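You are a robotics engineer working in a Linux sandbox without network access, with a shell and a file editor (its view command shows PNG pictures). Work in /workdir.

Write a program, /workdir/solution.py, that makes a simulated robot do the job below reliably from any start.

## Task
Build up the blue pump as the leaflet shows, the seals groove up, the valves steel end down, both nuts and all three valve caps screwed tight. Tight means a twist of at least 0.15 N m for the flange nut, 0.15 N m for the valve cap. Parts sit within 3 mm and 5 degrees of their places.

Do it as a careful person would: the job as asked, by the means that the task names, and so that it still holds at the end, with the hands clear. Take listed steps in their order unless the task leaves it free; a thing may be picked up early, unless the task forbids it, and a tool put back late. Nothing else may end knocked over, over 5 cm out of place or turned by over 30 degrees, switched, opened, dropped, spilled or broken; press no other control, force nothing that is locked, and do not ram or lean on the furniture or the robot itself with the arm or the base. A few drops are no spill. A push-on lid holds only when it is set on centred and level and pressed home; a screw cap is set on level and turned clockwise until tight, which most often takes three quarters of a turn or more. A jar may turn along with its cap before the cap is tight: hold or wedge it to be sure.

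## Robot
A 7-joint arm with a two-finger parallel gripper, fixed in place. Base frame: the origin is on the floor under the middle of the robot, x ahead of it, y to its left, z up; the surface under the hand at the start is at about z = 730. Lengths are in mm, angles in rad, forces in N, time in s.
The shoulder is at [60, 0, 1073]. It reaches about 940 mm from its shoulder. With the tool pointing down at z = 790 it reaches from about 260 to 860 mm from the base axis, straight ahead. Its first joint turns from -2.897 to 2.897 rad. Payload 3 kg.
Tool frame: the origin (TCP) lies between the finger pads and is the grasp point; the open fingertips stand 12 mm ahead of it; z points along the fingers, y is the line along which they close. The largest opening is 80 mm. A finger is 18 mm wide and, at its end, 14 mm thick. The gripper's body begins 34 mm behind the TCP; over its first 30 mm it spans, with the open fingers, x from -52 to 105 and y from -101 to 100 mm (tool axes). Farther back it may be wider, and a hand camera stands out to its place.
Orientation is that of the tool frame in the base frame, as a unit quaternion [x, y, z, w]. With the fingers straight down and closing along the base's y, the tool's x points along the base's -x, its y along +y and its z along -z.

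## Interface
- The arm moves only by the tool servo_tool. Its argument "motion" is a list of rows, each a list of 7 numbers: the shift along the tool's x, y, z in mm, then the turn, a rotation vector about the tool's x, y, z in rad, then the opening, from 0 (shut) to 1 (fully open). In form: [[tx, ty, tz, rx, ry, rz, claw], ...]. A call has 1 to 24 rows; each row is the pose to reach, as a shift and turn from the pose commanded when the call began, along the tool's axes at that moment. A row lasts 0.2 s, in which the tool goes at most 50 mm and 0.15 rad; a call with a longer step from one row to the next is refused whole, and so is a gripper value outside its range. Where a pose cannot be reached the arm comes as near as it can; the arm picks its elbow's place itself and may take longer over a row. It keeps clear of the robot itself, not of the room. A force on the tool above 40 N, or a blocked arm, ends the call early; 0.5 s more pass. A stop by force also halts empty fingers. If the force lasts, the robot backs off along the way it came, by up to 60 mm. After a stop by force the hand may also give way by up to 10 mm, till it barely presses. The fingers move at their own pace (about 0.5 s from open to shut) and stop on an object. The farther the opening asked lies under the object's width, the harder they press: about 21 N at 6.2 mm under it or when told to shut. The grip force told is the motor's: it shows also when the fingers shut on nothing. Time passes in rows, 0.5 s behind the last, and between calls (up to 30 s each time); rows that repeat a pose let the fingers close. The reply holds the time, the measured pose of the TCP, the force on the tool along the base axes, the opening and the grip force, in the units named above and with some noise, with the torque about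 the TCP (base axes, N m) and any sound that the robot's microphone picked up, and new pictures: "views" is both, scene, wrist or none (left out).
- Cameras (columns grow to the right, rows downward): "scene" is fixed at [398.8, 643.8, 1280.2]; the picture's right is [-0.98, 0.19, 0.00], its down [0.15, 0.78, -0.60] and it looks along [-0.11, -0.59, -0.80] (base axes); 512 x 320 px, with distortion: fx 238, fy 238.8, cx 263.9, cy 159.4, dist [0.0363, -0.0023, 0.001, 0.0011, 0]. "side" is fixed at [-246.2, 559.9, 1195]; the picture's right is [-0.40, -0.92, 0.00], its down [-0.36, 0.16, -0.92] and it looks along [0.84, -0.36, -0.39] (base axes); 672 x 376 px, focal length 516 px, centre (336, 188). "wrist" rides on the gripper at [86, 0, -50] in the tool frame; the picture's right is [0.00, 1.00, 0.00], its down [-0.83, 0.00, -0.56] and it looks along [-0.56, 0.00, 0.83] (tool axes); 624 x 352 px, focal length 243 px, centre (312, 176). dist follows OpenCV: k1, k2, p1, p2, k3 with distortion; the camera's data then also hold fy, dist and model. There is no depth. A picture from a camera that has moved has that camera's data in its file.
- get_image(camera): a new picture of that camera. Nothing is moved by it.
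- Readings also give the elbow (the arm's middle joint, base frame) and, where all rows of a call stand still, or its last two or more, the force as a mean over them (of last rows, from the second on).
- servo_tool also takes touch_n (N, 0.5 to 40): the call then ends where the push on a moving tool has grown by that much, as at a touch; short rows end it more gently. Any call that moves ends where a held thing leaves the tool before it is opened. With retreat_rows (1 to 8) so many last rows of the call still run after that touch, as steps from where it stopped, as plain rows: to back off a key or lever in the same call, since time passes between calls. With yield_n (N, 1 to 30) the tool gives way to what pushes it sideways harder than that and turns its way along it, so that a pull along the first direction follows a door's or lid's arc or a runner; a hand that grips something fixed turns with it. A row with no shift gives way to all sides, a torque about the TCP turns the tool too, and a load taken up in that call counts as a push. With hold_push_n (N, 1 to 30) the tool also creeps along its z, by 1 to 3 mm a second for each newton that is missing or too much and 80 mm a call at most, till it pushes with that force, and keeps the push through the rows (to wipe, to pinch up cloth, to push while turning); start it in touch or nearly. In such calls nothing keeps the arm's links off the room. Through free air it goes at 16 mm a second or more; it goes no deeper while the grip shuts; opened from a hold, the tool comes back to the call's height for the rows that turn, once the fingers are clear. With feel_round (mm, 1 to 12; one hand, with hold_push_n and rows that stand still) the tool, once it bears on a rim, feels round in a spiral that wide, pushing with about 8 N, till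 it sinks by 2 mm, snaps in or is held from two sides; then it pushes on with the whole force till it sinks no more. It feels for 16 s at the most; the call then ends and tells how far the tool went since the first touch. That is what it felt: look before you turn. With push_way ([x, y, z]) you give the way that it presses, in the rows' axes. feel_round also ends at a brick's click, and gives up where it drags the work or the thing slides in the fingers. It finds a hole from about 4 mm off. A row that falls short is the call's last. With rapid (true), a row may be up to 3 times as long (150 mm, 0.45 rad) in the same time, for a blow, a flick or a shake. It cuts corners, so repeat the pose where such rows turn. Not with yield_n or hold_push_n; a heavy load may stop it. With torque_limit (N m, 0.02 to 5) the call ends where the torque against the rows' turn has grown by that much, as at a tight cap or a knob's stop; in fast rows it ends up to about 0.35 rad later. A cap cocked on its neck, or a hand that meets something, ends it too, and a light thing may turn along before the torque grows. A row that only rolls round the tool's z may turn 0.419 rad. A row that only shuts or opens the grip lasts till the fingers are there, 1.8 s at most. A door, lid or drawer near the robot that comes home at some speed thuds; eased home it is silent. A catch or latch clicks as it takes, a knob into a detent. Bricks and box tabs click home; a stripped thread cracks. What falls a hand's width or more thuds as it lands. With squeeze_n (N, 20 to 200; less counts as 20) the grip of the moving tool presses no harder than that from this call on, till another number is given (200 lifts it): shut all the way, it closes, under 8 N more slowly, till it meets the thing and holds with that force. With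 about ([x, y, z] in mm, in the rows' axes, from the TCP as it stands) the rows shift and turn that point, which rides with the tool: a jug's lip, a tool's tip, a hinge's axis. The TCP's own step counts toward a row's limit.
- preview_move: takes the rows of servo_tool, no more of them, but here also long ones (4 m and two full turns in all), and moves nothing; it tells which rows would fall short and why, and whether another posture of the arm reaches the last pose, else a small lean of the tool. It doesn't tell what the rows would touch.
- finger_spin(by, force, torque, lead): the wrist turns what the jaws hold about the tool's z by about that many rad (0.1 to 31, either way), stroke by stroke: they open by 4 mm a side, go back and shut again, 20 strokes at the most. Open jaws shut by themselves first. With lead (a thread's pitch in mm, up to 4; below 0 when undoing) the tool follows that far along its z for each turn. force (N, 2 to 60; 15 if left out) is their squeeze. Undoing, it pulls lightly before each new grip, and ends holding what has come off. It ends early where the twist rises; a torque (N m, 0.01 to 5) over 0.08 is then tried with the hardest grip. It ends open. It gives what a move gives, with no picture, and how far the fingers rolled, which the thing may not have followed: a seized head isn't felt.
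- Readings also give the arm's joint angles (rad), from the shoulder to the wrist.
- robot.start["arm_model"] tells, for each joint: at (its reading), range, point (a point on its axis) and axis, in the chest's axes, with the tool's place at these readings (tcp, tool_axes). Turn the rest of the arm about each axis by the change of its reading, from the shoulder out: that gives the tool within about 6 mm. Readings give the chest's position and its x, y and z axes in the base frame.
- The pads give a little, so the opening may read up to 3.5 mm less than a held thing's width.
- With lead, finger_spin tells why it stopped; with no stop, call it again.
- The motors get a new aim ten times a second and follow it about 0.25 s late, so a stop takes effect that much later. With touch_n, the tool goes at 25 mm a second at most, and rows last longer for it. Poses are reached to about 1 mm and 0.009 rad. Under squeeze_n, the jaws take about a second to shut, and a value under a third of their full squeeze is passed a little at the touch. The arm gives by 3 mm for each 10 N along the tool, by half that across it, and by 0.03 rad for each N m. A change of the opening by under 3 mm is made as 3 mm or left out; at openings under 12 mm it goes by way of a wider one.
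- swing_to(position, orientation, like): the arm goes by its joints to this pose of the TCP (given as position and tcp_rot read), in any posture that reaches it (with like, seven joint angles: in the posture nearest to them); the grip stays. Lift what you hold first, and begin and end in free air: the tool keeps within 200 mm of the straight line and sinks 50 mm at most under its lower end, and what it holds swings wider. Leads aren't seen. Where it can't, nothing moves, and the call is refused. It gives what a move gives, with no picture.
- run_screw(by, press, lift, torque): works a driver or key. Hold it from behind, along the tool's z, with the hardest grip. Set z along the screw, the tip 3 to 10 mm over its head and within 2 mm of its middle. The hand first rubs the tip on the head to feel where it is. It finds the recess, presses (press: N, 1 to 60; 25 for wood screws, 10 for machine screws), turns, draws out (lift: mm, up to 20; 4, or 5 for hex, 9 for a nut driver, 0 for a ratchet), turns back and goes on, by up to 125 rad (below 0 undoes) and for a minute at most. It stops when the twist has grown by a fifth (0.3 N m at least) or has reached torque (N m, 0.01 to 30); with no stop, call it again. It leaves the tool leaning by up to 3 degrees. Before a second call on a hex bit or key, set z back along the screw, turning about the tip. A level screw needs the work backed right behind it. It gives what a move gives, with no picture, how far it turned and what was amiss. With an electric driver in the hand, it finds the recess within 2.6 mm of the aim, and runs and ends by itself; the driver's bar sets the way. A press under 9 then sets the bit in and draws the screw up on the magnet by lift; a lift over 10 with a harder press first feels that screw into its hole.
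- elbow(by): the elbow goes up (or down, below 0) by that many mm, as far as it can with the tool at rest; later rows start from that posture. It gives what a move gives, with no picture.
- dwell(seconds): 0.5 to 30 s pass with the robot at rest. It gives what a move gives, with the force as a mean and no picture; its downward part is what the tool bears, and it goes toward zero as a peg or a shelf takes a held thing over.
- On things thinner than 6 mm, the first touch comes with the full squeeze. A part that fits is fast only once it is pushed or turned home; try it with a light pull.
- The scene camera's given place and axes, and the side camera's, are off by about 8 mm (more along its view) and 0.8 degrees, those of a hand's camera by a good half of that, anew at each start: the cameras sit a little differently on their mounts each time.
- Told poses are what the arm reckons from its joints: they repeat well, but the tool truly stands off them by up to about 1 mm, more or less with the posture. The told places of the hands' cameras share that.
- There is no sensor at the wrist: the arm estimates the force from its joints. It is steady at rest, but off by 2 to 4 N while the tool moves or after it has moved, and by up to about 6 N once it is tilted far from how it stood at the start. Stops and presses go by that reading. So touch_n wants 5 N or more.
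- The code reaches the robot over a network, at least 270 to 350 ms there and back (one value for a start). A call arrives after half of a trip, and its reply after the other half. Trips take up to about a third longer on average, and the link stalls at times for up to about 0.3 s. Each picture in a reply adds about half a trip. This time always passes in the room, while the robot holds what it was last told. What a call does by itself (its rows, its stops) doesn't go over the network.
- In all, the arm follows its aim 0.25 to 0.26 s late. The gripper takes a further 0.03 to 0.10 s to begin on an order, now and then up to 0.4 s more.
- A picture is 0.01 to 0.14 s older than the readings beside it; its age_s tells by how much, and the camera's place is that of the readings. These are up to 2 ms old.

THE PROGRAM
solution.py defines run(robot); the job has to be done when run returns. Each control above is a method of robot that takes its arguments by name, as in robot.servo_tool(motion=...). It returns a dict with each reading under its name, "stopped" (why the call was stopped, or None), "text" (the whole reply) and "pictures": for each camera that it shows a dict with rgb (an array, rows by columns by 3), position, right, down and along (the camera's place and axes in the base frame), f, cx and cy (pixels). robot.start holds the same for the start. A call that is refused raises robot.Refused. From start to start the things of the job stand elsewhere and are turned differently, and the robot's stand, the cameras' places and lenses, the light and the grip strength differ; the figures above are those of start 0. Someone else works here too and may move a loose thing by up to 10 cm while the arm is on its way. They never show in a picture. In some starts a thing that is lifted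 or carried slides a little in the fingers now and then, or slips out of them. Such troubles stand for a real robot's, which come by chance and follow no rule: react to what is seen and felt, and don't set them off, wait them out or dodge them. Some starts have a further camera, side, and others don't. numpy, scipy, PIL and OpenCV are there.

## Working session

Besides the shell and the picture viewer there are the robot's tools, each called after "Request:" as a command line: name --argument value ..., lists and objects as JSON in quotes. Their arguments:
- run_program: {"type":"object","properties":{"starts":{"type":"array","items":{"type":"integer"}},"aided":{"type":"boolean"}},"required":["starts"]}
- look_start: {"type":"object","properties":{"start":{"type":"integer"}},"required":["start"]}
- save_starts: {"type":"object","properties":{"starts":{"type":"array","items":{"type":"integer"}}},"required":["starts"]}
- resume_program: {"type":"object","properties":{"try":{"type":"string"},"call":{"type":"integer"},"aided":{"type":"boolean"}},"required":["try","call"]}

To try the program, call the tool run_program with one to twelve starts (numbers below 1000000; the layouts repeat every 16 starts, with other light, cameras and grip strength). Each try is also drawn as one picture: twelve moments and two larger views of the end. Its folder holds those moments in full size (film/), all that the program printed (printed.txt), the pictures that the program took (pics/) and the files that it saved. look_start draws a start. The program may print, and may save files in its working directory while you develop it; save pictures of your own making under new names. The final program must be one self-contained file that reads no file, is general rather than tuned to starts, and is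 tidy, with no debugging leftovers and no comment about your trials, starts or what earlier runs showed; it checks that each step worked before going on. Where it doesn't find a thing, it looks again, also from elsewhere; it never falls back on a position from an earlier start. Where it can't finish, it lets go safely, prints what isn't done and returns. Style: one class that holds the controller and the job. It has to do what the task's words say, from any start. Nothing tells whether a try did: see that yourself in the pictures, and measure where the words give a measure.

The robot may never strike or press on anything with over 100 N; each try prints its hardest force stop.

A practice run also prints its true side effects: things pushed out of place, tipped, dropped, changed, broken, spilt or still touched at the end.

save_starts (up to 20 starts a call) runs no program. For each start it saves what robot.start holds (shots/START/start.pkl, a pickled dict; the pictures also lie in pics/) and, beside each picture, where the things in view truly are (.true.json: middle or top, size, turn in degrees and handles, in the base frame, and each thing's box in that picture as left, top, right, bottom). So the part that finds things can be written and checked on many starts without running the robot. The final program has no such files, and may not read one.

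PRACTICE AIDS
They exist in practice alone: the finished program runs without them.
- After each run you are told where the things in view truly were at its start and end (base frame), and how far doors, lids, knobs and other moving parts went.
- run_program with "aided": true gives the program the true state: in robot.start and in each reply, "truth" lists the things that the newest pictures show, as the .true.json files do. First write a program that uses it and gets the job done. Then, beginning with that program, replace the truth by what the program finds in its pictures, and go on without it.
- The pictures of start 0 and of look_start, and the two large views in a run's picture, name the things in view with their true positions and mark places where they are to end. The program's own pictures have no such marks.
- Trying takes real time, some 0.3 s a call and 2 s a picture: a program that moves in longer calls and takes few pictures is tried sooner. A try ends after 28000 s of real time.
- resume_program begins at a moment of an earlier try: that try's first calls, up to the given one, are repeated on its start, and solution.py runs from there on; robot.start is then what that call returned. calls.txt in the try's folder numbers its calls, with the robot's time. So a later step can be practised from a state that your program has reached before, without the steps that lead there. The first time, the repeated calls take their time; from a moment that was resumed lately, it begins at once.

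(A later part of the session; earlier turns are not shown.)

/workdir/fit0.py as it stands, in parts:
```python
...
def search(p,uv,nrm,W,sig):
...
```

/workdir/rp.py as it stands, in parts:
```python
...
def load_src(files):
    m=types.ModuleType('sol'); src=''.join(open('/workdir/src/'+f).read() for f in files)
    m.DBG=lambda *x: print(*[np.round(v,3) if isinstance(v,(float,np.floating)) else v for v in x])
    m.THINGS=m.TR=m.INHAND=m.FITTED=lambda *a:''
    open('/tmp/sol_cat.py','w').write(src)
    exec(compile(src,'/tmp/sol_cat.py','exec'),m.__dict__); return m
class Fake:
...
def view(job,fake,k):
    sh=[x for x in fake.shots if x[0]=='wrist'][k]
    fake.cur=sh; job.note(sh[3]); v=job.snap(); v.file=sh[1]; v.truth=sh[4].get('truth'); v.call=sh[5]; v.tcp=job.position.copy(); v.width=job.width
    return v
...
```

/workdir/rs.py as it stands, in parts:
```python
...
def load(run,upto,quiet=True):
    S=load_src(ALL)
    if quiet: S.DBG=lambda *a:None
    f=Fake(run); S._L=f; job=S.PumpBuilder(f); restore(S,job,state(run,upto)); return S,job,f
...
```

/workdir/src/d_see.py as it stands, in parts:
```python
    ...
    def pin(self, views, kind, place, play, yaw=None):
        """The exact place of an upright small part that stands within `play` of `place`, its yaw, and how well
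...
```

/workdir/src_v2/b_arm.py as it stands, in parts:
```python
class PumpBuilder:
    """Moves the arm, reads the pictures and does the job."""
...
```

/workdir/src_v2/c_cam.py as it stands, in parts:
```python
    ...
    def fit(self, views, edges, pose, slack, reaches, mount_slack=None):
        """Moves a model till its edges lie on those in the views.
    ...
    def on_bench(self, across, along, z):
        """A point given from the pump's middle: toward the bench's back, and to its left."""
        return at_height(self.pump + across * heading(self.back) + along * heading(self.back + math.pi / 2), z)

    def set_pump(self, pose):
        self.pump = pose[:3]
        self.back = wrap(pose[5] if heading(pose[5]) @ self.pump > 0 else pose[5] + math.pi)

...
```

```bash
cd /workdir; cat x/seal4.py; cat ed.py o.sh st.py cl.py mkdev.py crops.py; cat t24.py
```

```text
def DEV(job):
    step=STEPS[2]; sites=[50.0,0.0,-50.0]; along=sites.pop()
    job.install(STEPS[1],along)
    seed=int(job.pump[0])
    def shut_on(kind):
        if job.position[2]>780 or kind is not SEAL: return PumpBuilder.shut_on(job,kind)
        if job.how==1: return PumpBuilder.shut_on(job,kind)
        for o in (27.3,27.1,26.8):
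            job.opening=o; job.stay(4)
            if job.width<27.65: return True
            job.jaws(33)
    job.shut_on=shut_on; job.holds=lambda kind: True
    pick=job.pick
    def pick2(thing,grip):
        ok=pick(thing,grip)
        if ok: job.res=(thing.place-np.array(_L.calls[-4][2]['position']))@job.axes[:,0]
        return ok
    job.pick=pick2
    for k in range(9):
        job.how=1+(k+seed)%3; d=(1.0,-1.0)[k%2]
        job.fetch(SEAL)
        h=job.held.height
        job.travel(*job.over(along, step.rim+h+25))
        s=f'TRIAL {job.how} {d} res {job.res:.2f} '+INHAND(job,'hover')
        site,yaw=job.over(along,step.rim+h+1.2)
        job.to_height(site[2]+1,5)
        job.settle(site+(d-job.res)*job.axes[:,0],yaw,tolerance=0.3)
        p0,ax=job.position,job.axes
        if job.how<3: job.to_height(p0[2]-5,6)
        else: job.follow([(p0+ax@[1.5*math.sin(j*math.pi/3),0,0.28*j],ax) for j in range(1,19)])
        s+=f' off {((job.position-site)@ax)[:2]}'
        job.lower(step.release+h)
        job.jaws(39); job.held=None
        job.to_height(step.rim+h+14,6)
        t=SHOW(job,'cup seal','released'); s+=f" => {t['tilt']}"
        if t['foot_top_z'][1]>813.5:
            job.press(step,along)
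            t=SHOW(job,'cup seal','pressed'); s+=f" => {t['tilt']}"
        DBG(s)
        if t['foot_top_z'][1]>836 or t['tilt']>45 or math.dist(t['centre'][:2],job.position[:2])>5:
            if not sites: return
            along=sites.pop(); job.survey(); job.install(STEPS[1],along); continue
        job.take_back(step,along,t['foot_top_z'][1]-812 if t['tilt']<5 else 14,False)
        job.set_aside()
def sub(f,a,b):
    s=open('/workdir/src/'+f).read(); assert s.count(a)==1,(f,a,s.count(a)); open('/workdir/src/'+f,'w').write(s.replace(a,b))
def between(f,a,b,new):
    s=open('/workdir/src/'+f).read(); i=s.index(a); j=s.index(b,i) if b else len(s); open('/workdir/src/'+f,'w').write(s[:i]+new+s[j:])
# o.sh run [from [to]] : compact log
grep -v -e '^   travel' -e '^head' -e '^guess' -e '^calib' -e '^   lower' -e '^spots' runs/$1/out.txt | grep -v ' 2[56]\.[0-9] stopped.*left the tool' | sed 's/stopped in row/r/; s/the force on the tool[a-z ]*/F /; s/ est .*//; s/\.0\([],]\)/\1/g; s/  */ /g' | cut -c1-${W:-150} | sed -n "${2:-1},${3:-\$}p"
import re,sys,glob,numpy as np,collections
np.set_printoptions(precision=2,suppress=True,linewidth=200)
H=collections.defaultdict(list); E=collections.defaultdict(list)
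for f in sorted(sum([glob.glob(f'runs/{p}*/out.txt') for p in sys.argv[1:]],[])):
    kind=None; shut=None
    for l in open(f):
        if l.startswith('pick'): kind=l.split()[2]; shut=None; lean='[0. 0. 0.]' not in l and '[0 0 0]' not in l
        m=re.match(r'\s+inhand (\w+) #(\d+) w (\S+) f (\S+) tool \[(.*?)\] tilt (\d+)',l)
        if m:
            v=np.array(m[5].split(),float)
            if m[1]=='shut': shut=v; t0=int(m[6])
            else:
                if m[1]=='hover': H[kind].append(v)
                if shut is not None and (np.linalg.norm(v-shut)>2.2 or int(m[6])>4): print(f.split('/')[1],kind,m[1],m[2],'w',m[3],'slide',v-shut,'tilt',t0,m[6])
        if 'left the tool' in l and kind!='seal': print(f.split('/')[1],kind,l.strip()[:80])
        if 'sound' in l: print(f.split('/')[1],kind,l.strip()[:80])
        if l.startswith('  refind'):
            m=re.search(r'str (\S+) share (\S+) true \[(.*?)\].*est \[(.*?)\]',l)
            if m:
                e=np.array(m[4].split(),float)-np.array(m[3].split(','),float)[:2]
                if np.linalg.norm(e)<5: E[kind].append((float(m[1]),float(m[2]),np.linalg.norm(e)))
                else: print(f.split('/')[1],kind,'moved',e,m[1],m[2])
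for k,v in H.items():
    v=np.array(v); e=np.array(E[k]); print(k,len(v),'mean',v.mean(0),'sd',v.std(0),'max|x|',abs(v[:,0]).max(),' refind min str/share',e.min(0)[:2],'err mean/max',e[:,2].mean().round(2),e[:,2].max().round(2))
import pickle,sys,numpy as np
np.set_printoptions(precision=2,suppress=True,linewidth=200)
C=pickle.load(open(f'runs/{sys.argv[1]}/log.pkl','rb'))
for i in range(int(sys.argv[2]),int(sys.argv[3])+1):
    n,kw,r=C[i]
    if n=='get_image': print(i,'img'); continue
    m=kw.get('motion'); o={k:v for k,v in kw.items() if k not in('motion','views')}
    print(i,n[:5],(f'{len(m)}x',np.round(m[-1],1)[[0,1,2,5]].tolist(),round(m[-1][6]*80,1)) if m else '',*[f'{k[:5]}={v}' for k,v in o.items()],'t',r['time_s'],r['position'],'F',r['wrist_force'],'w',r['gripper_width'],r['grasp_force'],*([np.array(r['joint angles'])] if len(sys.argv)>4 else []),(r.get('stopped') or '')[11:50])
"""mkdev.py run call devfile : solution.py that restores the job's state at that call and runs DEV(job)"""
from rs import *
import base64, zlib
run,call,dev=sys.argv[1:4]
d=state('runs/'+run,int(call))
def plain(x):
    if isinstance(x,np.ndarray): return ('nd',x.dtype.str,x.shape,x.tobytes())
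    if isinstance(x,types.SimpleNamespace): return ('ns',plain(vars(x)))
    if isinstance(x,dict): return {k:plain(v) for k,v in x.items()}
    if isinstance(x,(list,tuple)): return type(x)(plain(v) for v in x)
    return x.item() if isinstance(x,np.generic) else x
blob=base64.b64encode(zlib.compress(pickle.dumps(plain(d),2))).decode()
import inspect
src=''.join(open('src/'+f).read() for f in ALL+['dev.py'])+f'''
import base64, zlib, types, sys
def _un(x):
    if isinstance(x,tuple) and x and isinstance(x[0],str) and x[0]=='nd': return np.frombuffer(x[3],x[1]).reshape(x[2]).copy()
    if isinstance(x,tuple) and x and isinstance(x[0],str) and x[0]=='ns': return SimpleNamespace(**_un(x[1]))
    if isinstance(x,dict): return {{k:_un(v) for k,v in x.items()}}
    if isinstance(x,(list,tuple)): return type(x)(_un(v) for v in x)
    return x
{inspect.getsource(restore)}
def SETUP(job):
    restore(SimpleNamespace(**globals()),job,_un(_pk.loads(zlib.decompress(base64.b64decode("{blob}")))))
def SHOW(job,name,tag=''):
    job.snap(); T=_L.truth or []
    DBG(tag,len(_L.calls)-1,job.position,'w',job.width,job.squeeze,[(t['centre'],t['yaw'],t['tilt']) for t in (T['things'] if isinstance(T,dict) else T) if name in t['name']])
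def _run(robot):
    job=PumpBuilder(robot); SETUP(job); DEV(job)
'''+open(dev).read()
open('solution.py','w').write(src); compile(src,'s','exec'); print(len(src))
"""crops.py run call1 call2 ... -> v/a.png (centre crops of wrist pictures taken at those call numbers)"""
from rp import *
f=Fake(sys.argv[1]); ims=[]
for c in sys.argv[2:]:
    sh=min([x for x in f.shots if x[0]=='wrist'],key=lambda x:abs(x[5]-int(c)))
    im=Image.open(sh[1]).convert('RGB').crop((212,120,412,300)).resize((400,360),Image.LANCZOS)
    im=(255*(np.array(im)/255.)**0.7).astype(np.uint8); cv2.putText(im,str(sh[5]),(4,16),0,.6,(255,255,0),1); ims.append(im)
while len(ims)%4: ims.append(0*ims[0])
Image.fromarray(np.vstack([np.hstack(ims[i:i+4]) for i in range(0,len(ims),4)])).save('v/a.png')
from rs import *
import time
run=sys.argv[1]; S,job,f=load('runs/'+run,int(sys.argv[2]),False)
W=[x[5] for x in f.shots if x[0]=='wrist' and x[5]>int(sys.argv[2])]
for k in range(0,min(len(W),12*int(sys.argv[3])),12):
    V=views(job,f,W[k],W[min(k+11,len(W)-1)]); t=time.time(); job.read_bench(V)
    T=V[3].truth; T=T['things'] if isinstance(T,dict) else T
    print(W[k],[(x['centre'],x['yaw']) for x in T if 'head' in x['name']],[(t.kind.name,t.place[:2].round(),round(np.degrees(t.yaw))) for t in job.things if t.kind.big or not t.kind.grip_width],time.time()-t)
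```

View /workdir/start0/pics/000_wrist.png

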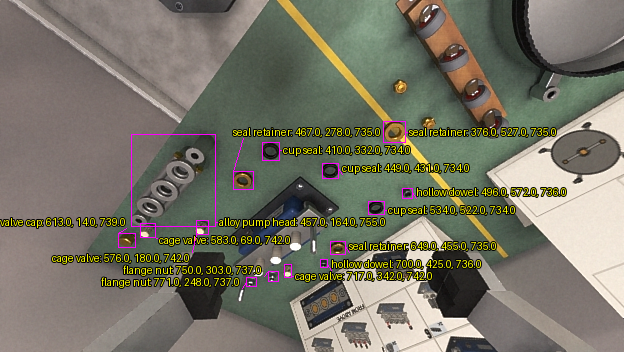

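```bash
cd /workdir; cat runs/031_start25/out.txt | cut -c1-170 | head -40; python3 - <<'E'
import pickle,numpy as np
np.set_printoptions(precision=2,suppress=True,linewidth=200)
for run in ('031_start25','026_start25'):
    C=pickle.load(open(f'runs/{run}/log.pkl','rb'))
    k=0
    for i,(n,kw,r) in enumerate(C):
        if n=='finger_spin':
            print(run,i,kw['by'],'t',r['time_s'],'dt',round(r['time_s']-C[i-1][2].get('time_s',0),1),r['position'],r['wrist_force'],r['gripper_width'],r.get('fingers rolled'),np.array(r['joint angles'])[[0,2,6]],(r.get('stopped') or '')[:70])
E
```

```text
 1 [369.9 544.2 863. ] w 23.6 25.1 [([582.0, 451.0, 739.0], -62.0, 0), ([426.0, 472.0, 739.0], 18.0, 0)]
  spin [370.3 544.3 862.4] 2.01  37.6
 3 [370.3 544.3 862.4] w 37.6 0.1 [([582.0, 451.0, 739.0], -62.0, 0), ([426.0, 472.0, 739.0], 18.0, 0)]
[0.84, 0.525, 0.225, 1.918, -0.171, 0.721, 0.019]
  spin [369.9 544.2 862.1] 2.01  37.6
 5 [369.9 544.2 862.1] w 37.6 0.1 [([582.0, 451.0, 739.0], -62.0, 0), ([426.0, 472.0, 739.0], 18.0, 0)]
[1.119, 0.515, -0.07, 1.922, 0.052, 0.71, 1.876]
  spin [370.2 544.  862.1] 2.01  37.6
 7 [370.2 544.  862.1] w 37.6 0.0 [([582.0, 451.0, 739.0], -62.0, 0), ([426.0, 472.0, 739.0], 18.0, 0)]
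[1.086, 0.513, -0.035, 1.92, 0.026, 0.712, 1.794]
  spin [370.1 544.1 864.5] 2.01  37.6
 9 [370.1 544.1 864.5] w 37.6 0.1 [([582.0, 451.0, 739.0], -62.0, 0), ([426.0, 472.0, 739.0], 18.0, 0)]
[1.396, 0.543, -0.363, 1.913, 0.281, 0.74, 1.511]
  spin [370.4 543.9 864.2] 2.01  37.6
 11 [370.4 543.9 864.2] w 37.6 0.0 [([582.0, 451.0, 739.0], -62.0, 0), ([426.0, 472.0, 739.0], 18.0, 0)]
[1.307, 0.529, -0.271, 1.916, 0.213, 0.731, 1.445]
  spin [370.1 544.3 865.7] 2.01  37.2
 13 [370.1 544.3 865.7] w 37.2 0.0 [([582.0, 451.0, 739.0], -62.0, 0), ([426.0, 472.0, 739.0], 18.0, 0)]
[1.274, 0.518, -0.234, 1.922, 0.19, 0.723, 1.339]
  spin [370.2 544.3 866.8] 2.01  37.2
 15 [370.2 544.3 866.8] w 37.2 0.0 [([582.0, 451.0, 739.0], -62.0, 0), ([426.0, 472.0, 739.0], 18.0, 0)]
[1.316, 0.524, -0.279, 1.916, 0.227, 0.735, 1.203]
wall 279.68 cpu 1.26
031_start25 2 2 t 1266.7 dt 1266.7 [370.3, 544.3, 862.4] [1.8, 0.2, -1.5] 37.6 2.007 [0.84 0.23 0.02] 
031_start25 4 2 t 1274.8 dt 1274.8 [369.9, 544.2, 862.1] [0.2, 2.3, -0.8] 37.6 2.007 [ 1.12 -0.07  1.88] 
031_start25 6 2 t 1296.2 dt 1296.2 [370.2, 544.0, 862.1] [1.0, 1.0, -0.2] 37.6 2.007 [ 1.09 -0.04  1.79] 
031_start25 8 2 t 1320.2 dt 1320.2 [370.1, 544.1, 864.5] [0.7, -1.1, -1.3] 37.6 2.007 [ 1.4  -0.36  1.51] 
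031_start25 10 2 t 1342.0 dt 1342.0 [370.4, 543.9, 864.2] [-0.2, 0.5, -1.1] 37.6 2.007 [ 1.31 -0.27  1.45] 
031_start25 12 2 t 1365.2 dt 1365.2 [370.1, 544.3, 865.7] [1.5, 0.2, -0.3] 37.2 2.007 [ 1.27 -0.23  1.34] 
031_start25 14 2 t 1387.7 dt 1387.7 [370.2, 544.3, 866.8] [-0.5, 1.2, -0.1] 37.2 2.007 [ 1.32 -0.28  1.2 ] 
026_start25 437 12 t 728.0 dt 40.0 [412.1, 544.9, 866.0] [0.3, 1.5, -0.4] 26.6 12.008 [0.89 0.11 0.47] 
026_start25 439 12 t 776.9 dt 47.8 [412.1, 545.1, 863.9] [0.0, -0.4, -0.8] 26.6 12.008 [0.77 0.25 0.  ] 
026_start25 441 12 t 826.3 dt 48.3 [411.9, 544.8, 861.8] [-0.5, 1.3, 0.4] 26.6 12.008 [ 0.63  0.4  -0.47] 
026_start25 444 12 t 843.4 dt 14.9 [412.2, 545.0, 859.5] [-0.3, -0.5, 0.0] 26.6 1.85 [0.76 0.26 0.3 ] the twist at the wrist rose to the torque asked for
026_start25 479 12 t 940.1 dt 40.1 [228.5, 545.1, 865.2] [0.5, 1.5, -0.4] 26.6 12.008 [1.12 0.15 0.78] 
026_start25 481 12 t 990.4 dt 49.2 [228.1, 544.6, 863.4] [0.4, 0.5, -1.4] 26.6 12.008 [1.21 0.07 0.18] 
026_start25 484 12 t 1041.1 dt 48.5 [228.0, 544.8, 861.8] [1.9, 0.4, -0.2] 26.6 12.008 [ 1.06  0.21 -0.31] 
026_start25 486 12 t 1057.3 dt 15.1 [228.2, 545.1, 860.7] [1.1, 0.8, -1.5] 26.6 1.868 [1.15 0.12 0.5 ] the twist at the wrist rose to the torque asked for
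026_start25 617 12 t 1300.7 dt 42.1 [346.6, 547.4, 872.2] [-1.4, 1.0, 2.7] 27.4 7.505 [ 0.77  0.33 -0.7 ] the force on the tool passed its limit at 40 N (the readings are from 
026_start25 623 12 t 1372.6 dt 66.0 [368.6, 543.7, 870.2] [0.5, -0.2, 0.8] 0.0 8.378 [ 2.08 -1.21 -0.98] the grip shut on nothing
026_start25 624 12 t 1375.0 dt 2.4 [368.6, 543.7, 870.2] [0.5, -0.1, 0.6] 0.0 0.0 [ 2.08 -1.21 -0.98] the jaws are shut, and hold nothing
026_start25 625 12 t 1377.4 dt 2.4 [368.6, 543.7, 870.2] [0.4, -0.3, 0.7] 0.0 0.0 [ 2.08 -1.21 -0.98] the jaws are shut, and hold nothing
026_start25 626 12 t 1379.8 dt 2.4 [368.6, 543.7, 870.2] [0.8, -0.3, 0.9] 0.0 0.0 [ 2.08 -1.21 -0.98] the jaws are shut, and hold nothing
026_start25 627 12 t 1382.2 dt 2.4 [368.6, 543.7, 870.2] [0.5, -0.1, 0.9] 0.0 0.0 [ 2.08 -1.21 -0.98] the jaws are shut, and hold nothing
026_start25 628 12 t 1384.6 dt 2.4 [368.6, 543.7, 870.2] [0.3, -0.1, 0.7] 0.0 0.0 [ 2.08 -1.21 -0.98] the jaws are shut, and hold nothing
026_start25 629 12 t 1387.0 dt 2.4 [368.6, 543.7, 870.2] [0.4, -0.3, 0.8] 0.0 0.0 [ 2.08 -1.21 -0.98] the jaws are shut, and hold nothing
```

```bash
cd /workdir; cat rs.py rp.py | head -120
```

```text
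"""Replays a run's own solution.py on its logged replies up to a call; gives the job's state there."""
from rp import *
class Stop(BaseException): pass
class Play:
    Refused=type('Refused',(Exception,),{})
    def __init__(s,run,upto):
        s.f=Fake(run); s.start=s.f.start; s.i=0; s.upto=upto; s.files={x[5]:x[1] for x in s.f.shots}
    def __getattr__(s,name):
        def g(**kw):
            if s.i>=s.upto: raise Stop
            s.i+=1; n,k,r=s.f.calls[s.i]; assert n==name,(s.i,n,name)
            if r.get('pictures'):
                r=dict(r); r['pictures']={c:dict(p,rgb=np.array(Image.open(s.files[s.i]).convert('RGB'))) for c,p in r['pictures'].items()}
            return r
        return g
def state(run,upto):
    """plain-data state after call `upto`"""
    cache=f'/workdir/v/st_{os.path.basename(run)}_{upto}.pkl'
    if os.path.exists(cache): return pickle.load(open(cache,'rb'))
    m=types.ModuleType('old'); exec(compile(open(run+'/solution.py').read(),run+'/solution.py','exec'),m.__dict__)
    m._L=m._Log(Play(run,upto)); job=m.PumpBuilder(m._L)
    if hasattr(m,'SETUP'): m.SETUP(job)
    try: (m.DEV(job) if hasattr(m,'DEV') else job.build())
    except Stop: pass
    d={k:v for k,v in vars(job).items() if k not in('robot','to_do')}
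    d['done']=17-len(job.to_do) if hasattr(job,'to_do') else 0
    d['things']=[dict(vars(t),kind=t.kind.name) for t in job.things]
    d['held']=job.held and dict(vars(job.held),kind=job.held.kind.name)
    pickle.dump(d,open(cache,'wb')); return d
def restore(S,job,d):
    K={k.name:k for k in list(vars(S).values())[::-1] if isinstance(k,types.SimpleNamespace) and hasattr(k,'rings')}
    for k,v in d.items():
        if k not in('things','held','done'): setattr(job,k,v)
    job.things=[types.SimpleNamespace(**dict(t,kind=K[t['kind']])) for t in d['things']]
    job.held=d['held'] and types.SimpleNamespace(**dict(d['held'],kind=K[d['held']['kind']]))
    job.to_do=job.to_do[d['done']:]
ALL=['a_head.py','b_arm.py','c_cam.py','d_see.py','e_plan.py','f_job.py']
def load(run,upto,quiet=True):
    S=load_src(ALL)
    if quiet: S.DBG=lambda *a:None
    f=Fake(run); S._L=f; job=S.PumpBuilder(f); restore(S,job,state(run,upto)); return S,job,f
def views(job,f,a,b):
    W=[x for x in f.shots if x[0]=='wrist']; return [view(job,f,k) for k,x in enumerate(W) if a<=x[5]<=b]
"""offline replay helpers"""
import pickle, glob, os, sys, numpy as np, cv2, types
from PIL import Image
np.set_printoptions(precision=3,suppress=True,linewidth=200)
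def load_src(files):
    m=types.ModuleType('sol'); src=''.join(open('/workdir/src/'+f).read() for f in files)
    m.DBG=lambda *x: print(*[np.round(v,3) if isinstance(v,(float,np.floating)) else v for v in x])
    m.THINGS=m.TR=m.INHAND=m.FITTED=lambda *a:''
    open('/tmp/sol_cat.py','w').write(src)
    exec(compile(src,'/tmp/sol_cat.py','exec'),m.__dict__); return m
class Fake:
    Refused=Exception
    def __init__(s,run):
        s.calls=pickle.load(open(run+'/log.pkl','rb')); s.start=s.calls[0][2]
        files=sorted(f for f in glob.glob(run+'/pics/*.png') if not os.path.basename(f).startswith('000_'))
        s.shots=[]; k=0; last=s.start
        for i,(name,kw,r) in enumerate(s.calls[1:],1):
            if 'position' in r: last=r
            for c,p in (r.get('pictures') or {}).items():
                f=files[k]; k+=1; assert c in f,(c,f)
                s.shots.append((c,f,p,last,r,i))
    def get_image(s,camera):
        c,f,p,last,r,i=s.cur
        p=dict(p); p['rgb']=np.array(Image.open(f).convert('RGB'))
        return {'pictures':{c:p}}
def view(job,fake,k):
    sh=[x for x in fake.shots if x[0]=='wrist'][k]
    fake.cur=sh; job.note(sh[3]); v=job.snap(); v.file=sh[1]; v.truth=sh[4].get('truth'); v.call=sh[5]; v.tcp=job.position.copy(); v.width=job.width
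    return v
def nviews(fake): return len([x for x in fake.shots if x[0]=='wrist'])
```

```bash
cd /workdir; python3 - <<'E'
import pickle,numpy as np,glob
np.set_printoptions(precision=1,suppress=True,linewidth=200)
for f in sorted(glob.glob('runs/02[0-6]*/log.pkl')):
    C=pickle.load(open(f,'rb')); s=''
    for i,(n,kw,r) in enumerate(C):
        if n=='finger_spin' and 'position' in r:
            p=[c[2] for c in C[:i] if 'position' in c[2]][-1]
            d=np.array(r['position'])-p['position']
            if r['gripper_width']>30 or np.hypot(*d[:2])>1.5:
                s+=f"\n   {i} by {kw['by']} z {p['position'][2]} d {d} rolled {r.get('fingers rolled'):.1f} w {r['gripper_width']} j7 {p['joint angles'][6]:.1f}>{r['joint angles'][6]:.1f} j3 {p['joint angles'][2]:.1f}>{r['joint angles'][2]:.1f} {(r.get('stopped') or '')[:20]}"
    if s: print(f,s)
E
```

```text
runs/025_start10/log.pkl 
   528 by 12 z 863.0 d [-0.1  1.1 -1.1] rolled 12.0 w 37.4 j7 -1.3>1.1 j3 -1.8>-2.1 
   529 by 12 z 861.9 d [ 0.2 -0.3 -0.3] rolled 6.5 w 36.5 j7 1.1>0.7 j3 -2.1>-2.0 the twist at the wri
   548 by 12 z 863.4 d [-0.1  0.7 -2.5] rolled 12.0 w 37.4 j7 -1.1>1.2 j3 -1.8>-2.0 
   549 by 12 z 860.9 d [-0.5  0.3 -0.9] rolled 6.3 w 36.5 j7 1.2>0.9 j3 -2.0>-2.0 the twist at the wri
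   573 by 12 z 863.5 d [-0.3  0.3 -2.4] rolled 12.0 w 37.4 j7 -1.0>1.3 j3 -1.8>-2.0 
   574 by 12 z 861.1 d [ 0.6 -0.2 -1.5] rolled 7.1 w 36.5 j7 1.3>-0.6 j3 -2.0>-1.8 the twist at the wri
runs/025_start14/log.pkl 
   546 by 12 z 862.7 d [-0.7  0.4 -1.9] rolled 12.0 w 37.6 j7 -1.9>0.6 j3 -0.1>-0.1 
   547 by 12 z 860.8 d [ 0.5 -0.1 -0.5] rolled 6.7 w 37.4 j7 0.6>0.2 j3 -0.1>-0.2 the twist at the wri
   572 by 12 z 863.3 d [-0.5  0.6 -2.6] rolled 12.0 w 37.6 j7 -1.7>0.7 j3 0.2>-0.2 
   573 by 12 z 860.7 d [ 0.7  0.2 -1.2] rolled 7.6 w 37.6 j7 0.7>0.3 j3 -0.2>-0.1 the twist at the wri
   618 by 12 z 863.2 d [-0.7  0.3 -3.1] rolled 12.0 w 37.6 j7 -1.4>0.8 j3 0.6>-0.1 
   619 by 12 z 860.1 d [ 0.7 -0.2 -1. ] rolled 6.5 w 36.8 j7 0.8>0.4 j3 -0.1>-0.2 the twist at the wri
runs/025_start2/log.pkl 
   732 by 12 z 863.0 d [-0.4 -0.4 -4.6] rolled 11.5 w 36.6 j7 -2.0>1.9 j3 -0.4>-0.8 
   733 by 12 z 858.4 d [-0.3  0.  -0.3] rolled 7.1 w 79.9 j7 1.9>-0.9 j3 -0.8>-0.3 the twist at the wri
   754 by 12 z 863.1 d [-0.3  0.  -3.1] rolled 12.0 w 37.4 j7 -1.8>0.6 j3 -0.1>-0.5 
   755 by 12 z 860.0 d [ 0.3  0.  -1.4] rolled 6.8 w 37.4 j7 0.6>0.2 j3 -0.5>-0.4 the twist at the wri
   779 by 12 z 862.9 d [-1.1 -0.4  6.6] rolled 8.7 w 79.9 j7 -1.7>-3.6 j3 -0.0>0.3 the force on the too
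   780 by 12 z 869.5 d [ 0.2 -0.3 -2.1] rolled 9.9 w 62.2 j7 -3.6>1.2 j3 0.3>-0.6 the twist at the wri
runs/025_start4/log.pkl 
   496 by 12 z 863.0 d [-0.5  0.6 -2. ] rolled 12.0 w 37.4 j7 -1.8>0.8 j3 -0.2>-0.1 
   497 by 12 z 861.0 d [ 0.  -0.5 -1.1] rolled 6.6 w 36.5 j7 0.8>0.3 j3 -0.1>-0.2 the twist at the wri
   525 by 12 z 863.2 d [-1.  -0.1 -3.7] rolled 12.0 w 37.4 j7 -1.6>0.9 j3 -0.0>-0.2 
   526 by 12 z 859.5 d [ 1.   0.2 -1. ] rolled 6.8 w 36.5 j7 0.9>0.5 j3 -0.2>-0.1 the twist at the wri
   548 by 12 z 862.3 d [-0.4  0.6 -1.9] rolled 12.0 w 57.4 j7 -1.4>1.9 j3 0.2>-0.3 
   549 by 12 z 860.4 d [-0.1 -0.7 -2.6] rolled 6.7 w 36.5 j7 1.9>-0.5 j3 -0.3>-0.0 the twist at the wri
runs/026_start25/log.pkl 
   617 by 12 z 863.0 d [-23.3   3.2   9.2] rolled 7.5 w 27.4 j7 -1.8>-0.7 j3 0.5>0.3 the force on the too
   623 by 12 z 868.4 d [ 0.3 -4.4  1.8] rolled 8.4 w 0.0 j7 -0.7>-1.0 j3 0.3>-1.2 the grip shut on not
runs/026_start29/log.pkl 
   497 by 12 z 863.2 d [-1.5 -0.8 -4. ] rolled 12.0 w 26.5 j7 0.2>-0.3 j3 -0.3>-0.2 
   738 by 12 z 862.5 d [ 0.1  0.4 -1.2] rolled 12.0 w 37.5 j7 -1.7>0.9 j3 -0.1>-0.3 
   740 by 12 z 860.8 d [-0.2  0.4 -0.5] rolled 6.8 w 36.5 j7 0.9>0.4 j3 -0.3>-0.2 the twist at the wri
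   798 by 12 z 862.2 d [-0.3 -0.1 -2.7] rolled 12.0 w 37.5 j7 -1.4>1.1 j3 0.5>0.2 
   804 by 12 z 860.3 d [-0.5  0.8 -1.4] rolled 6.1 w 37.5 j7 1.1>0.7 j3 0.2>0.2 the twist at the wri
   864 by 12 z 862.5 d [ 0.1  0.  -2.6] rolled 11.5 w 37.5 j7 -1.2>1.8 j3 0.5>0.1 
   868 by 12 z 859.8 d [-0.5 -0.1  0.2] rolled 7.6 w 56.7 j7 1.8>1.0 j3 0.1>0.3 the twist at the wri
```

```bash
cd /workdir; python3 - <<'E'
import pickle,numpy as np,glob
np.set_printoptions(precision=2,suppress=True,linewidth=200)
d=pickle.load(open('shots/0/start.pkl','rb'))
am=d['arm_model']
print(type(am), am.keys() if isinstance(am,dict) else '')
for j in (am['joints'] if isinstance(am,dict) and 'joints' in am else am): print(j if not isinstance(j,dict) else (j['at'],j['range']))
import re
for f in sorted(glob.glob('runs/02[2-6]*/log.pkl')):
    C=pickle.load(open(f,'rb'))
    L=[(i,[c[2] for c in C[:i] if 'position' in c[2]][-1]) for i,(n,kw,r) in enumerate(C) if n=='finger_spin' and C[i-1][0]!='finger_spin' and [c[2] for c in C[:i] if 'position' in c[2]][-1]['grasp_force']>10]
    if L: print(f,[ (round(p['joint angles'][6],1),round(p['joint angles'][2],1)) for i,p in L])
E
```

```text
<class 'dict'> dict_keys(['at', 'range', 'point', 'axis', 'slides', 'tcp', 'tool_axes'])
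at
range
point
axis
slides
tcp
tool_axes
runs/024_start1/log.pkl [(-2.2, -0.7), (-1.5, 0.1)]
runs/025_start10/log.pkl [(-1.5, -2.0), (-1.0, -1.8), (-1.3, -1.8), (-1.1, -1.8), (-1.0, -1.8)]
runs/025_start14/log.pkl [(-2.2, -0.6), (-1.5, 0.3), (-1.9, -0.1), (-1.7, 0.2), (-1.4, 0.6)]
runs/025_start2/log.pkl [(-2.3, -0.8), (-1.5, 0.1), (-2.0, -0.4), (-1.8, -0.1), (-1.7, -0.0)]
runs/025_start4/log.pkl [(-2.1, -0.7), (-1.3, 0.3), (-1.8, -0.2), (-1.6, -0.0), (-1.4, 0.2)]
runs/026_start25/log.pkl [(-1.9, 0.4), (-1.5, 0.7), (-1.8, 0.5)]
runs/026_start29/log.pkl [(-1.8, -0.2), (-1.4, 0.5), (-1.2, 0.5)]
```

```bash
cd /workdir; python3 - <<'E'
import pickle,numpy as np,glob,math,re
np.set_printoptions(precision=2,suppress=True,linewidth=200)
d=pickle.load(open('shots/0/start.pkl','rb'))
print(d['arm_model']['range'], d['arm_model']['at'])
for f in sorted(glob.glob('runs/02[2-6]*/out.txt')):
    L=[l for l in open(f) if l.startswith('calib')]
    if L:
        v=np.array(re.search(r'\[(.*?)\]',L[-1])[1].split(),float); b=math.atan2(v[1],v[0]-60); back=v[5] if math.cos(v[5]-b)>0 else v[5]+math.pi
        print(f.split('/')[1],v[:2],round(math.hypot(v[0]-60,v[1])),round((back-b+math.pi)%(2*math.pi)-math.pi,2),end=' | ')
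E
```

```text
[[-2.86234, 2.86234], [-1.72788, 1.72788], [-2.86234, 2.86234], [0.10472, 3.03687], [-2.86234, 2.86234], [-0.57596, 3.12414], [-3.64774, 2.07694]] [1.02486, -0.18762, 0.0082, 2.37382, 0.00175, 0.95679, 1.02992]
022_start0 [575.15 336.16] 615 0.21 | 022_start1 [595.02 -69.6 ] 540 0.13 | 022_start2 [ 406.06 -505.21] 612 0.18 | 022_start3 [507.48 339.42] 562 0.12 | 022_start4 [473.92 373.42] 557 0.03 | 022_start5 [ 595.49 -168.65] 561 0.31 | 022_start6 [ 442.5  -470.45] 606 0.1 | 022_start7 [495.39 -70.27] 441 0.16 | 023_start10 [ 544.8  -170.32] 514 0.34 | 023_start11 [470.51 371.32] 554 0.05 | 023_start12 [470.26 300.89] 509 0.15 | 023_start13 [399.82 371.64] 504 -0.04 | 023_start14 [541.99 299.89] 568 0.23 | 023_start15 [541.46 371.31] 608 0.13 | 023_start3 [505.8  336.17] 558 0.14 | 023_start4 [471.09 370.84] 554 0.05 | 023_start8 [434.94 406.9 ] 553 -0.04 | 023_start9 [320.44 544.37] 603 0.44 | 024_start1 [594.92 -69.59] 539 0.13 | 025_start10 [ 544.78 -170.32] 514 0.34 | 025_start13 [399.82 371.61] 504 -0.04 | 025_start14 [541.99 299.92] 568 0.23 | 025_start2 [ 406.07 -505.25] 612 0.18 | 025_start4 [471.05 370.92] 554 0.06 | 025_start9 [320.44 544.39] 603 0.45 | 026_start25 [319.9  544.46] 603 0.45 | 026_start28 [470.44 300.27] 509 0.16 | 026_start29 [400.67 370.47] 503 -0.05 | 026_start31 [540.72 372.31] 608 0.13 | 
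```

```bash
cd /workdir; cat > t29.py <<'E'
from rp import *
import re,math
S=load_src(['a_head.py','b_arm.py','c_cam.py','d_see.py','e_plan.py','f_job.py']); S.DBG=lambda *a:None
R=[]
for run in sorted(glob.glob('runs/04[1-5]_*')):
    if not os.path.exists(run+'/out.txt'): continue
    L=open(run+'/out.txt').read().split('\n')
    c=[l for l in L if l.startswith('calib')][-1]; a=[np.array(x.split(),float) for x in re.findall(r'\[(.*?)\]',c)]
    f=Fake(run); S._L=f; job=S.PumpBuilder(f)
    W=[x for x in f.shots if x[0]=='wrist']
    V=[view(job,f,k) for k in range(15)]
    job.mount=a[1].copy(); pose,share=job.fit(V[1:],S.pump_edges,a[0],[5,5,0,0,0,0.02],(9,6,4,3,2,2,2),S.MOUNT_SLACK); job.set_pump(pose)
    for l in L:
        m=re.match(r'\s+(released|pressed\S*) (\d+) ',l)
        if m:
            k=[i for i,x in enumerate(W) if x[5]==int(m[2])][0]; v=view(job,f,k)
            along=min(S.PLUNGERS,key=lambda y:math.dist(job.on_bench(0,y,0)[:2],job.position[:2]))
            site=job.on_bench(0,along,804)
            T=v.truth; T=[t for t in (T['things'] if isinstance(T,dict) else T) if 'cup seal' in t['name']]
            t=min(T,key=lambda t:math.dist(t['centre'],site),default=None)
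            if t is None: continue
            p=job.pin([v],S.SEAL,site,1)
            R.append((t['foot_top_z'][1],t['tilt'],round(p[2],2),round(p[3],2),round(job.width),round(job.position[2]),run[5:]))
R.sort()
home=[r for r in R if r[0]<=812.6]
for w in (0,1):
    h=np.array([r[2:4] for r in home if (r[4]>30)==w]); print('home wide' if w else 'home narrow',len(h),len(h) and np.percentile(h,[0,10,50,100],axis=0).T)
print([r[:5] for r in R if r[0]>812.6])
E
python3 t29.py
```

```text
home narrow 44 [[0.24  0.253 0.355 0.58 ]
 [0.11  0.246 0.4   0.73 ]]
home wide 29 [[0.23  0.306 0.5   0.62 ]
 [0.24  0.274 0.47  0.76 ]]
[(818.0, 5, np.float64(0.45), np.float64(0.51), 39), (821.0, 5, np.float64(0.35), np.float64(0.4), 39), (825.0, 8, np.float64(0.42), np.float64(0.32), 39), (826.0, 10, np.float64(0.26), np.float64(0.28), 39), (826.0, 10, np.float64(0.3), np.float64(0.32), 39), (826.0, 12, np.float64(0.28), np.float64(0.43), 39), (827.0, 10, np.float64(0.37), np.float64(0.47), 39), (827.0, 12, np.float64(0.28), np.float64(0.4), 39), (827.0, 12, np.float64(0.29), np.float64(0.43), 39), (828.0, 11, np.float64(0.21), np.float64(0.31), 39), (828.0, 12, np.float64(0.22), np.float64(0.24), 39), (828.0, 12, np.float64(0.25), np.float64(0.35), 39), (828.0, 12, np.float64(0.34), np.float64(0.43), 39), (828.0, 12, np.float64(0.41), np.float64(0.37), 39), (828.0, 13, np.float64(0.25), np.float64(0.43), 39), (828.0, 14, np.float64(0.22), np.float64(0.12), 39), (828.0, 14, np.float64(0.29), np.float64(0.4), 39), (828.0, 14, np.float64(0.36), np.float64(0.53), 39), (828.0, 90, np.float64(0.12), np.float64(0.24), 39), (829.0, 14, np.float64(0.15), np.float64(0.21), 39), (829.0, 14, np.float64(0.19), np.float64(0.21), 39), (829.0, 14, np.float64(0.24), np.float64(0.34), 39), (829.0, 15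, np.float64(0.33), np.float64(0.31), 38), (829.0, 16, np.float64(0.17), np.float64(0.24), 39), (829.0, 16, np.float64(0.21), np.float64(0.19), 38), (829.0, 16, np.float64(0.4), np.float64(0.38), 39), (829.0, 17, np.float64(0.24), np.float64(0.25), 39), (829.0, 17, np.float64(0.32), np.float64(0.34), 20), (829.0, 18, np.float64(0.2), np.float64(0.19), 39), (829.0, 18, np.float64(0.23), np.float64(0.4), 20), (830.0, 15, np.float64(0.21), np.float64(0.24), 39), (830.0, 17, np.float64(0.25), np.float64(0.37), 39), (830.0, 17, np.float64(0.29), np.float64(0.32), 38), (830.0, 18, np.float64(0.24), np.float64(0.41), 39), (830.0, 18, np.float64(0.28), np.float64(0.24), 21), (830.0, 18, np.float64(0.34), np.float64(0.51), 38), (830.0, 19, np.float64(0.26), np.float64(0.34), 20), (830.0, 20, np.float64(0.23), np.float64(0.34), 39), (830.0, 20, np.float64(0.24), np.float64(0.4), 39), (830.0, 20, np.float64(0.26), np.float64(0.24), 39), (830.0, 21, np.float64(0.3), np.float64(0.43), 38), (830.0, 21, np.float64(0.34), np.float64(0.37), 39), (830.0, 21, np.float64(0.34), np.float64(0.62), 40), (830.0, 22, np.float64(0.34), np.float64(0.43), 39), (830.0, 25, np.float64(0.46), np.float64(0.46), 20), (831.0, 17, np.float64(0.2), np.float64(0.22), 39), (831.0, 18, np.float64(0.25), np.float64(0.37), 39), (831.0, 18, np.float64(0.3), np.float64(0.46), 39), (831.0, 18, np.float64(0.32), np.float64(0.44), 39), (831.0, 19, np.float64(0.24), np.float64(0.29), 21), (831.0, 19, np.float64(0.27), np.float64(0.29), 39), (831.0, 19, np.float64(0.29), np.float64(0.25), 21), (831.0, 20, np.float64(0.29), np.float64(0.19), 39), (831.0, 20, np.float64(0.29), np.float64(0.35), 39), (831.0, 20, np.float64(0.32), np.float64(0.35), 39), (831.0, 20, np.float64(0.34), np.float64(0.4), 20), (831.0, 23, np.float64(0.21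), np.float64(0.26), 20), (831.0, 23, np.float64(0.25), np.float64(0.28), 39), (831.0, 29, np.float64(0.53), np.float64(0.34), 39), (832.0, 22, np.float64(0.29), np.float64(0.34), 39), (832.0, 22, np.float64(0.32), np.float64(0.38), 39), (832.0, 23, np.float64(0.31), np.float64(0.34), 38), (832.0, 23, np.float64(0.4), np.float64(0.34), 21), (832.0, 23, np.float64(0.42), np.float64(0.43), 21), (832.0, 23, np.float64(0.43), np.float64(0.47), 39), (832.0, 24, np.float64(0.2), np.float64(0.31), 39), (832.0, 24, np.float64(0.25), np.float64(0.37), 39), (832.0, 24, np.float64(0.37), np.float64(0.5), 20), (832.0, 24, np.float64(0.44), np.float64(0.49), 21), (832.0, 24, np.float64(0.49), np.float64(0.53), 39), (832.0, 25, np.float64(0.29), np.float64(0.4), 39), (832.0, 25, np.float64(0.32), np.float64(0.47), 20), (832.0, 25, np.float64(0.46), np.float64(0.37), 21), (832.0, 26, np.float64(0.24), np.float64(0.35), 39), (832.0, 27, np.float64(0.48), np.float64(0.46), 20), (832.0, 28, np.float64(0.27), np.float64(0.35), 39), (832.0, 30, np.float64(0.32), np.float64(0.21), 21), (833.0, 25, np.float64(0.34), np.float64(0.34), 39), (833.0, 26, np.float64(0.31), np.float64(0.37), 21), (833.0, 26, np.float64(0.33), np.float64(0.43), 39), (833.0, 27, np.float64(0.32), np.float64(0.31), 21), (833.0, 27, np.float64(0.41), np.float64(0.44), 21), (833.0, 27, np.float64(0.43), np.float64(0.6), 21), (833.0, 27, np.float64(0.44), np.float64(0.51), 21), (833.0, 27, np.float64(0.5), np.float64(0.37), 21), (833.0, 28, np.float64(0.33), np.float64(0.38), 20), (833.0, 28, np.float64(0.42), np.float64(0.37), 38), (833.0, 28, np.float64(0.44), np.float64(0.6), 39), (833.0, 29, np.float64(0.45), np.float64(0.5), 38), (833.0, 30, np.float64(0.31), np.float64(0.18), 39), (833.0, 30, np.float64(0.5), np.float64(0.49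), 38), (833.0, 31, np.float64(0.52), np.float64(0.38), 39), (833.0, 32, np.float64(0.37), np.float64(0.51), 20), (833.0, 34, np.float64(0.45), np.float64(0.59), 39), (833.0, 40, np.float64(0.44), np.float64(0.44), 20), (833.0, 57, np.float64(0.24), np.float64(0.21), 39), (833.0, 61, np.float64(0.27), np.float64(0.35), 39), (833.0, 90, np.float64(0.31), np.float64(0.44), 21), (834.0, 27, np.float64(0.32), np.float64(0.47), 39), (834.0, 27, np.float64(0.34), np.float64(0.44), 38), (834.0, 29, np.float64(0.33), np.float64(0.44), 39), (834.0, 30, np.float64(0.32), np.float64(0.4), 38), (834.0, 30, np.float64(0.4), np.float64(0.38), 39), (834.0, 31, np.float64(0.46), np.float64(0.38), 39), (834.0, 31, np.float64(0.49), np.float64(0.47), 21), (834.0, 31, np.float64(0.5), np.float64(0.41), 39), (834.0, 33, np.float64(0.5), np.float64(0.54), 39), (834.0, 35, np.float64(0.37), np.float64(0.46), 39), (834.0, 90, np.float64(0.29), np.float64(0.34), 39), (835.0, 59, np.float64(0.22), np.float64(0.4), 20), (837.0, 61, np.float64(0.2), np.float64(0.25), 21), (837.0, 62, np.float64(0.31), np.float64(0.41), 39), (838.0, 52, np.float64(0.27), np.float64(0.25), 39), (846.0, 63, np.float64(0.26), np.float64(0.36), 20)]
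```

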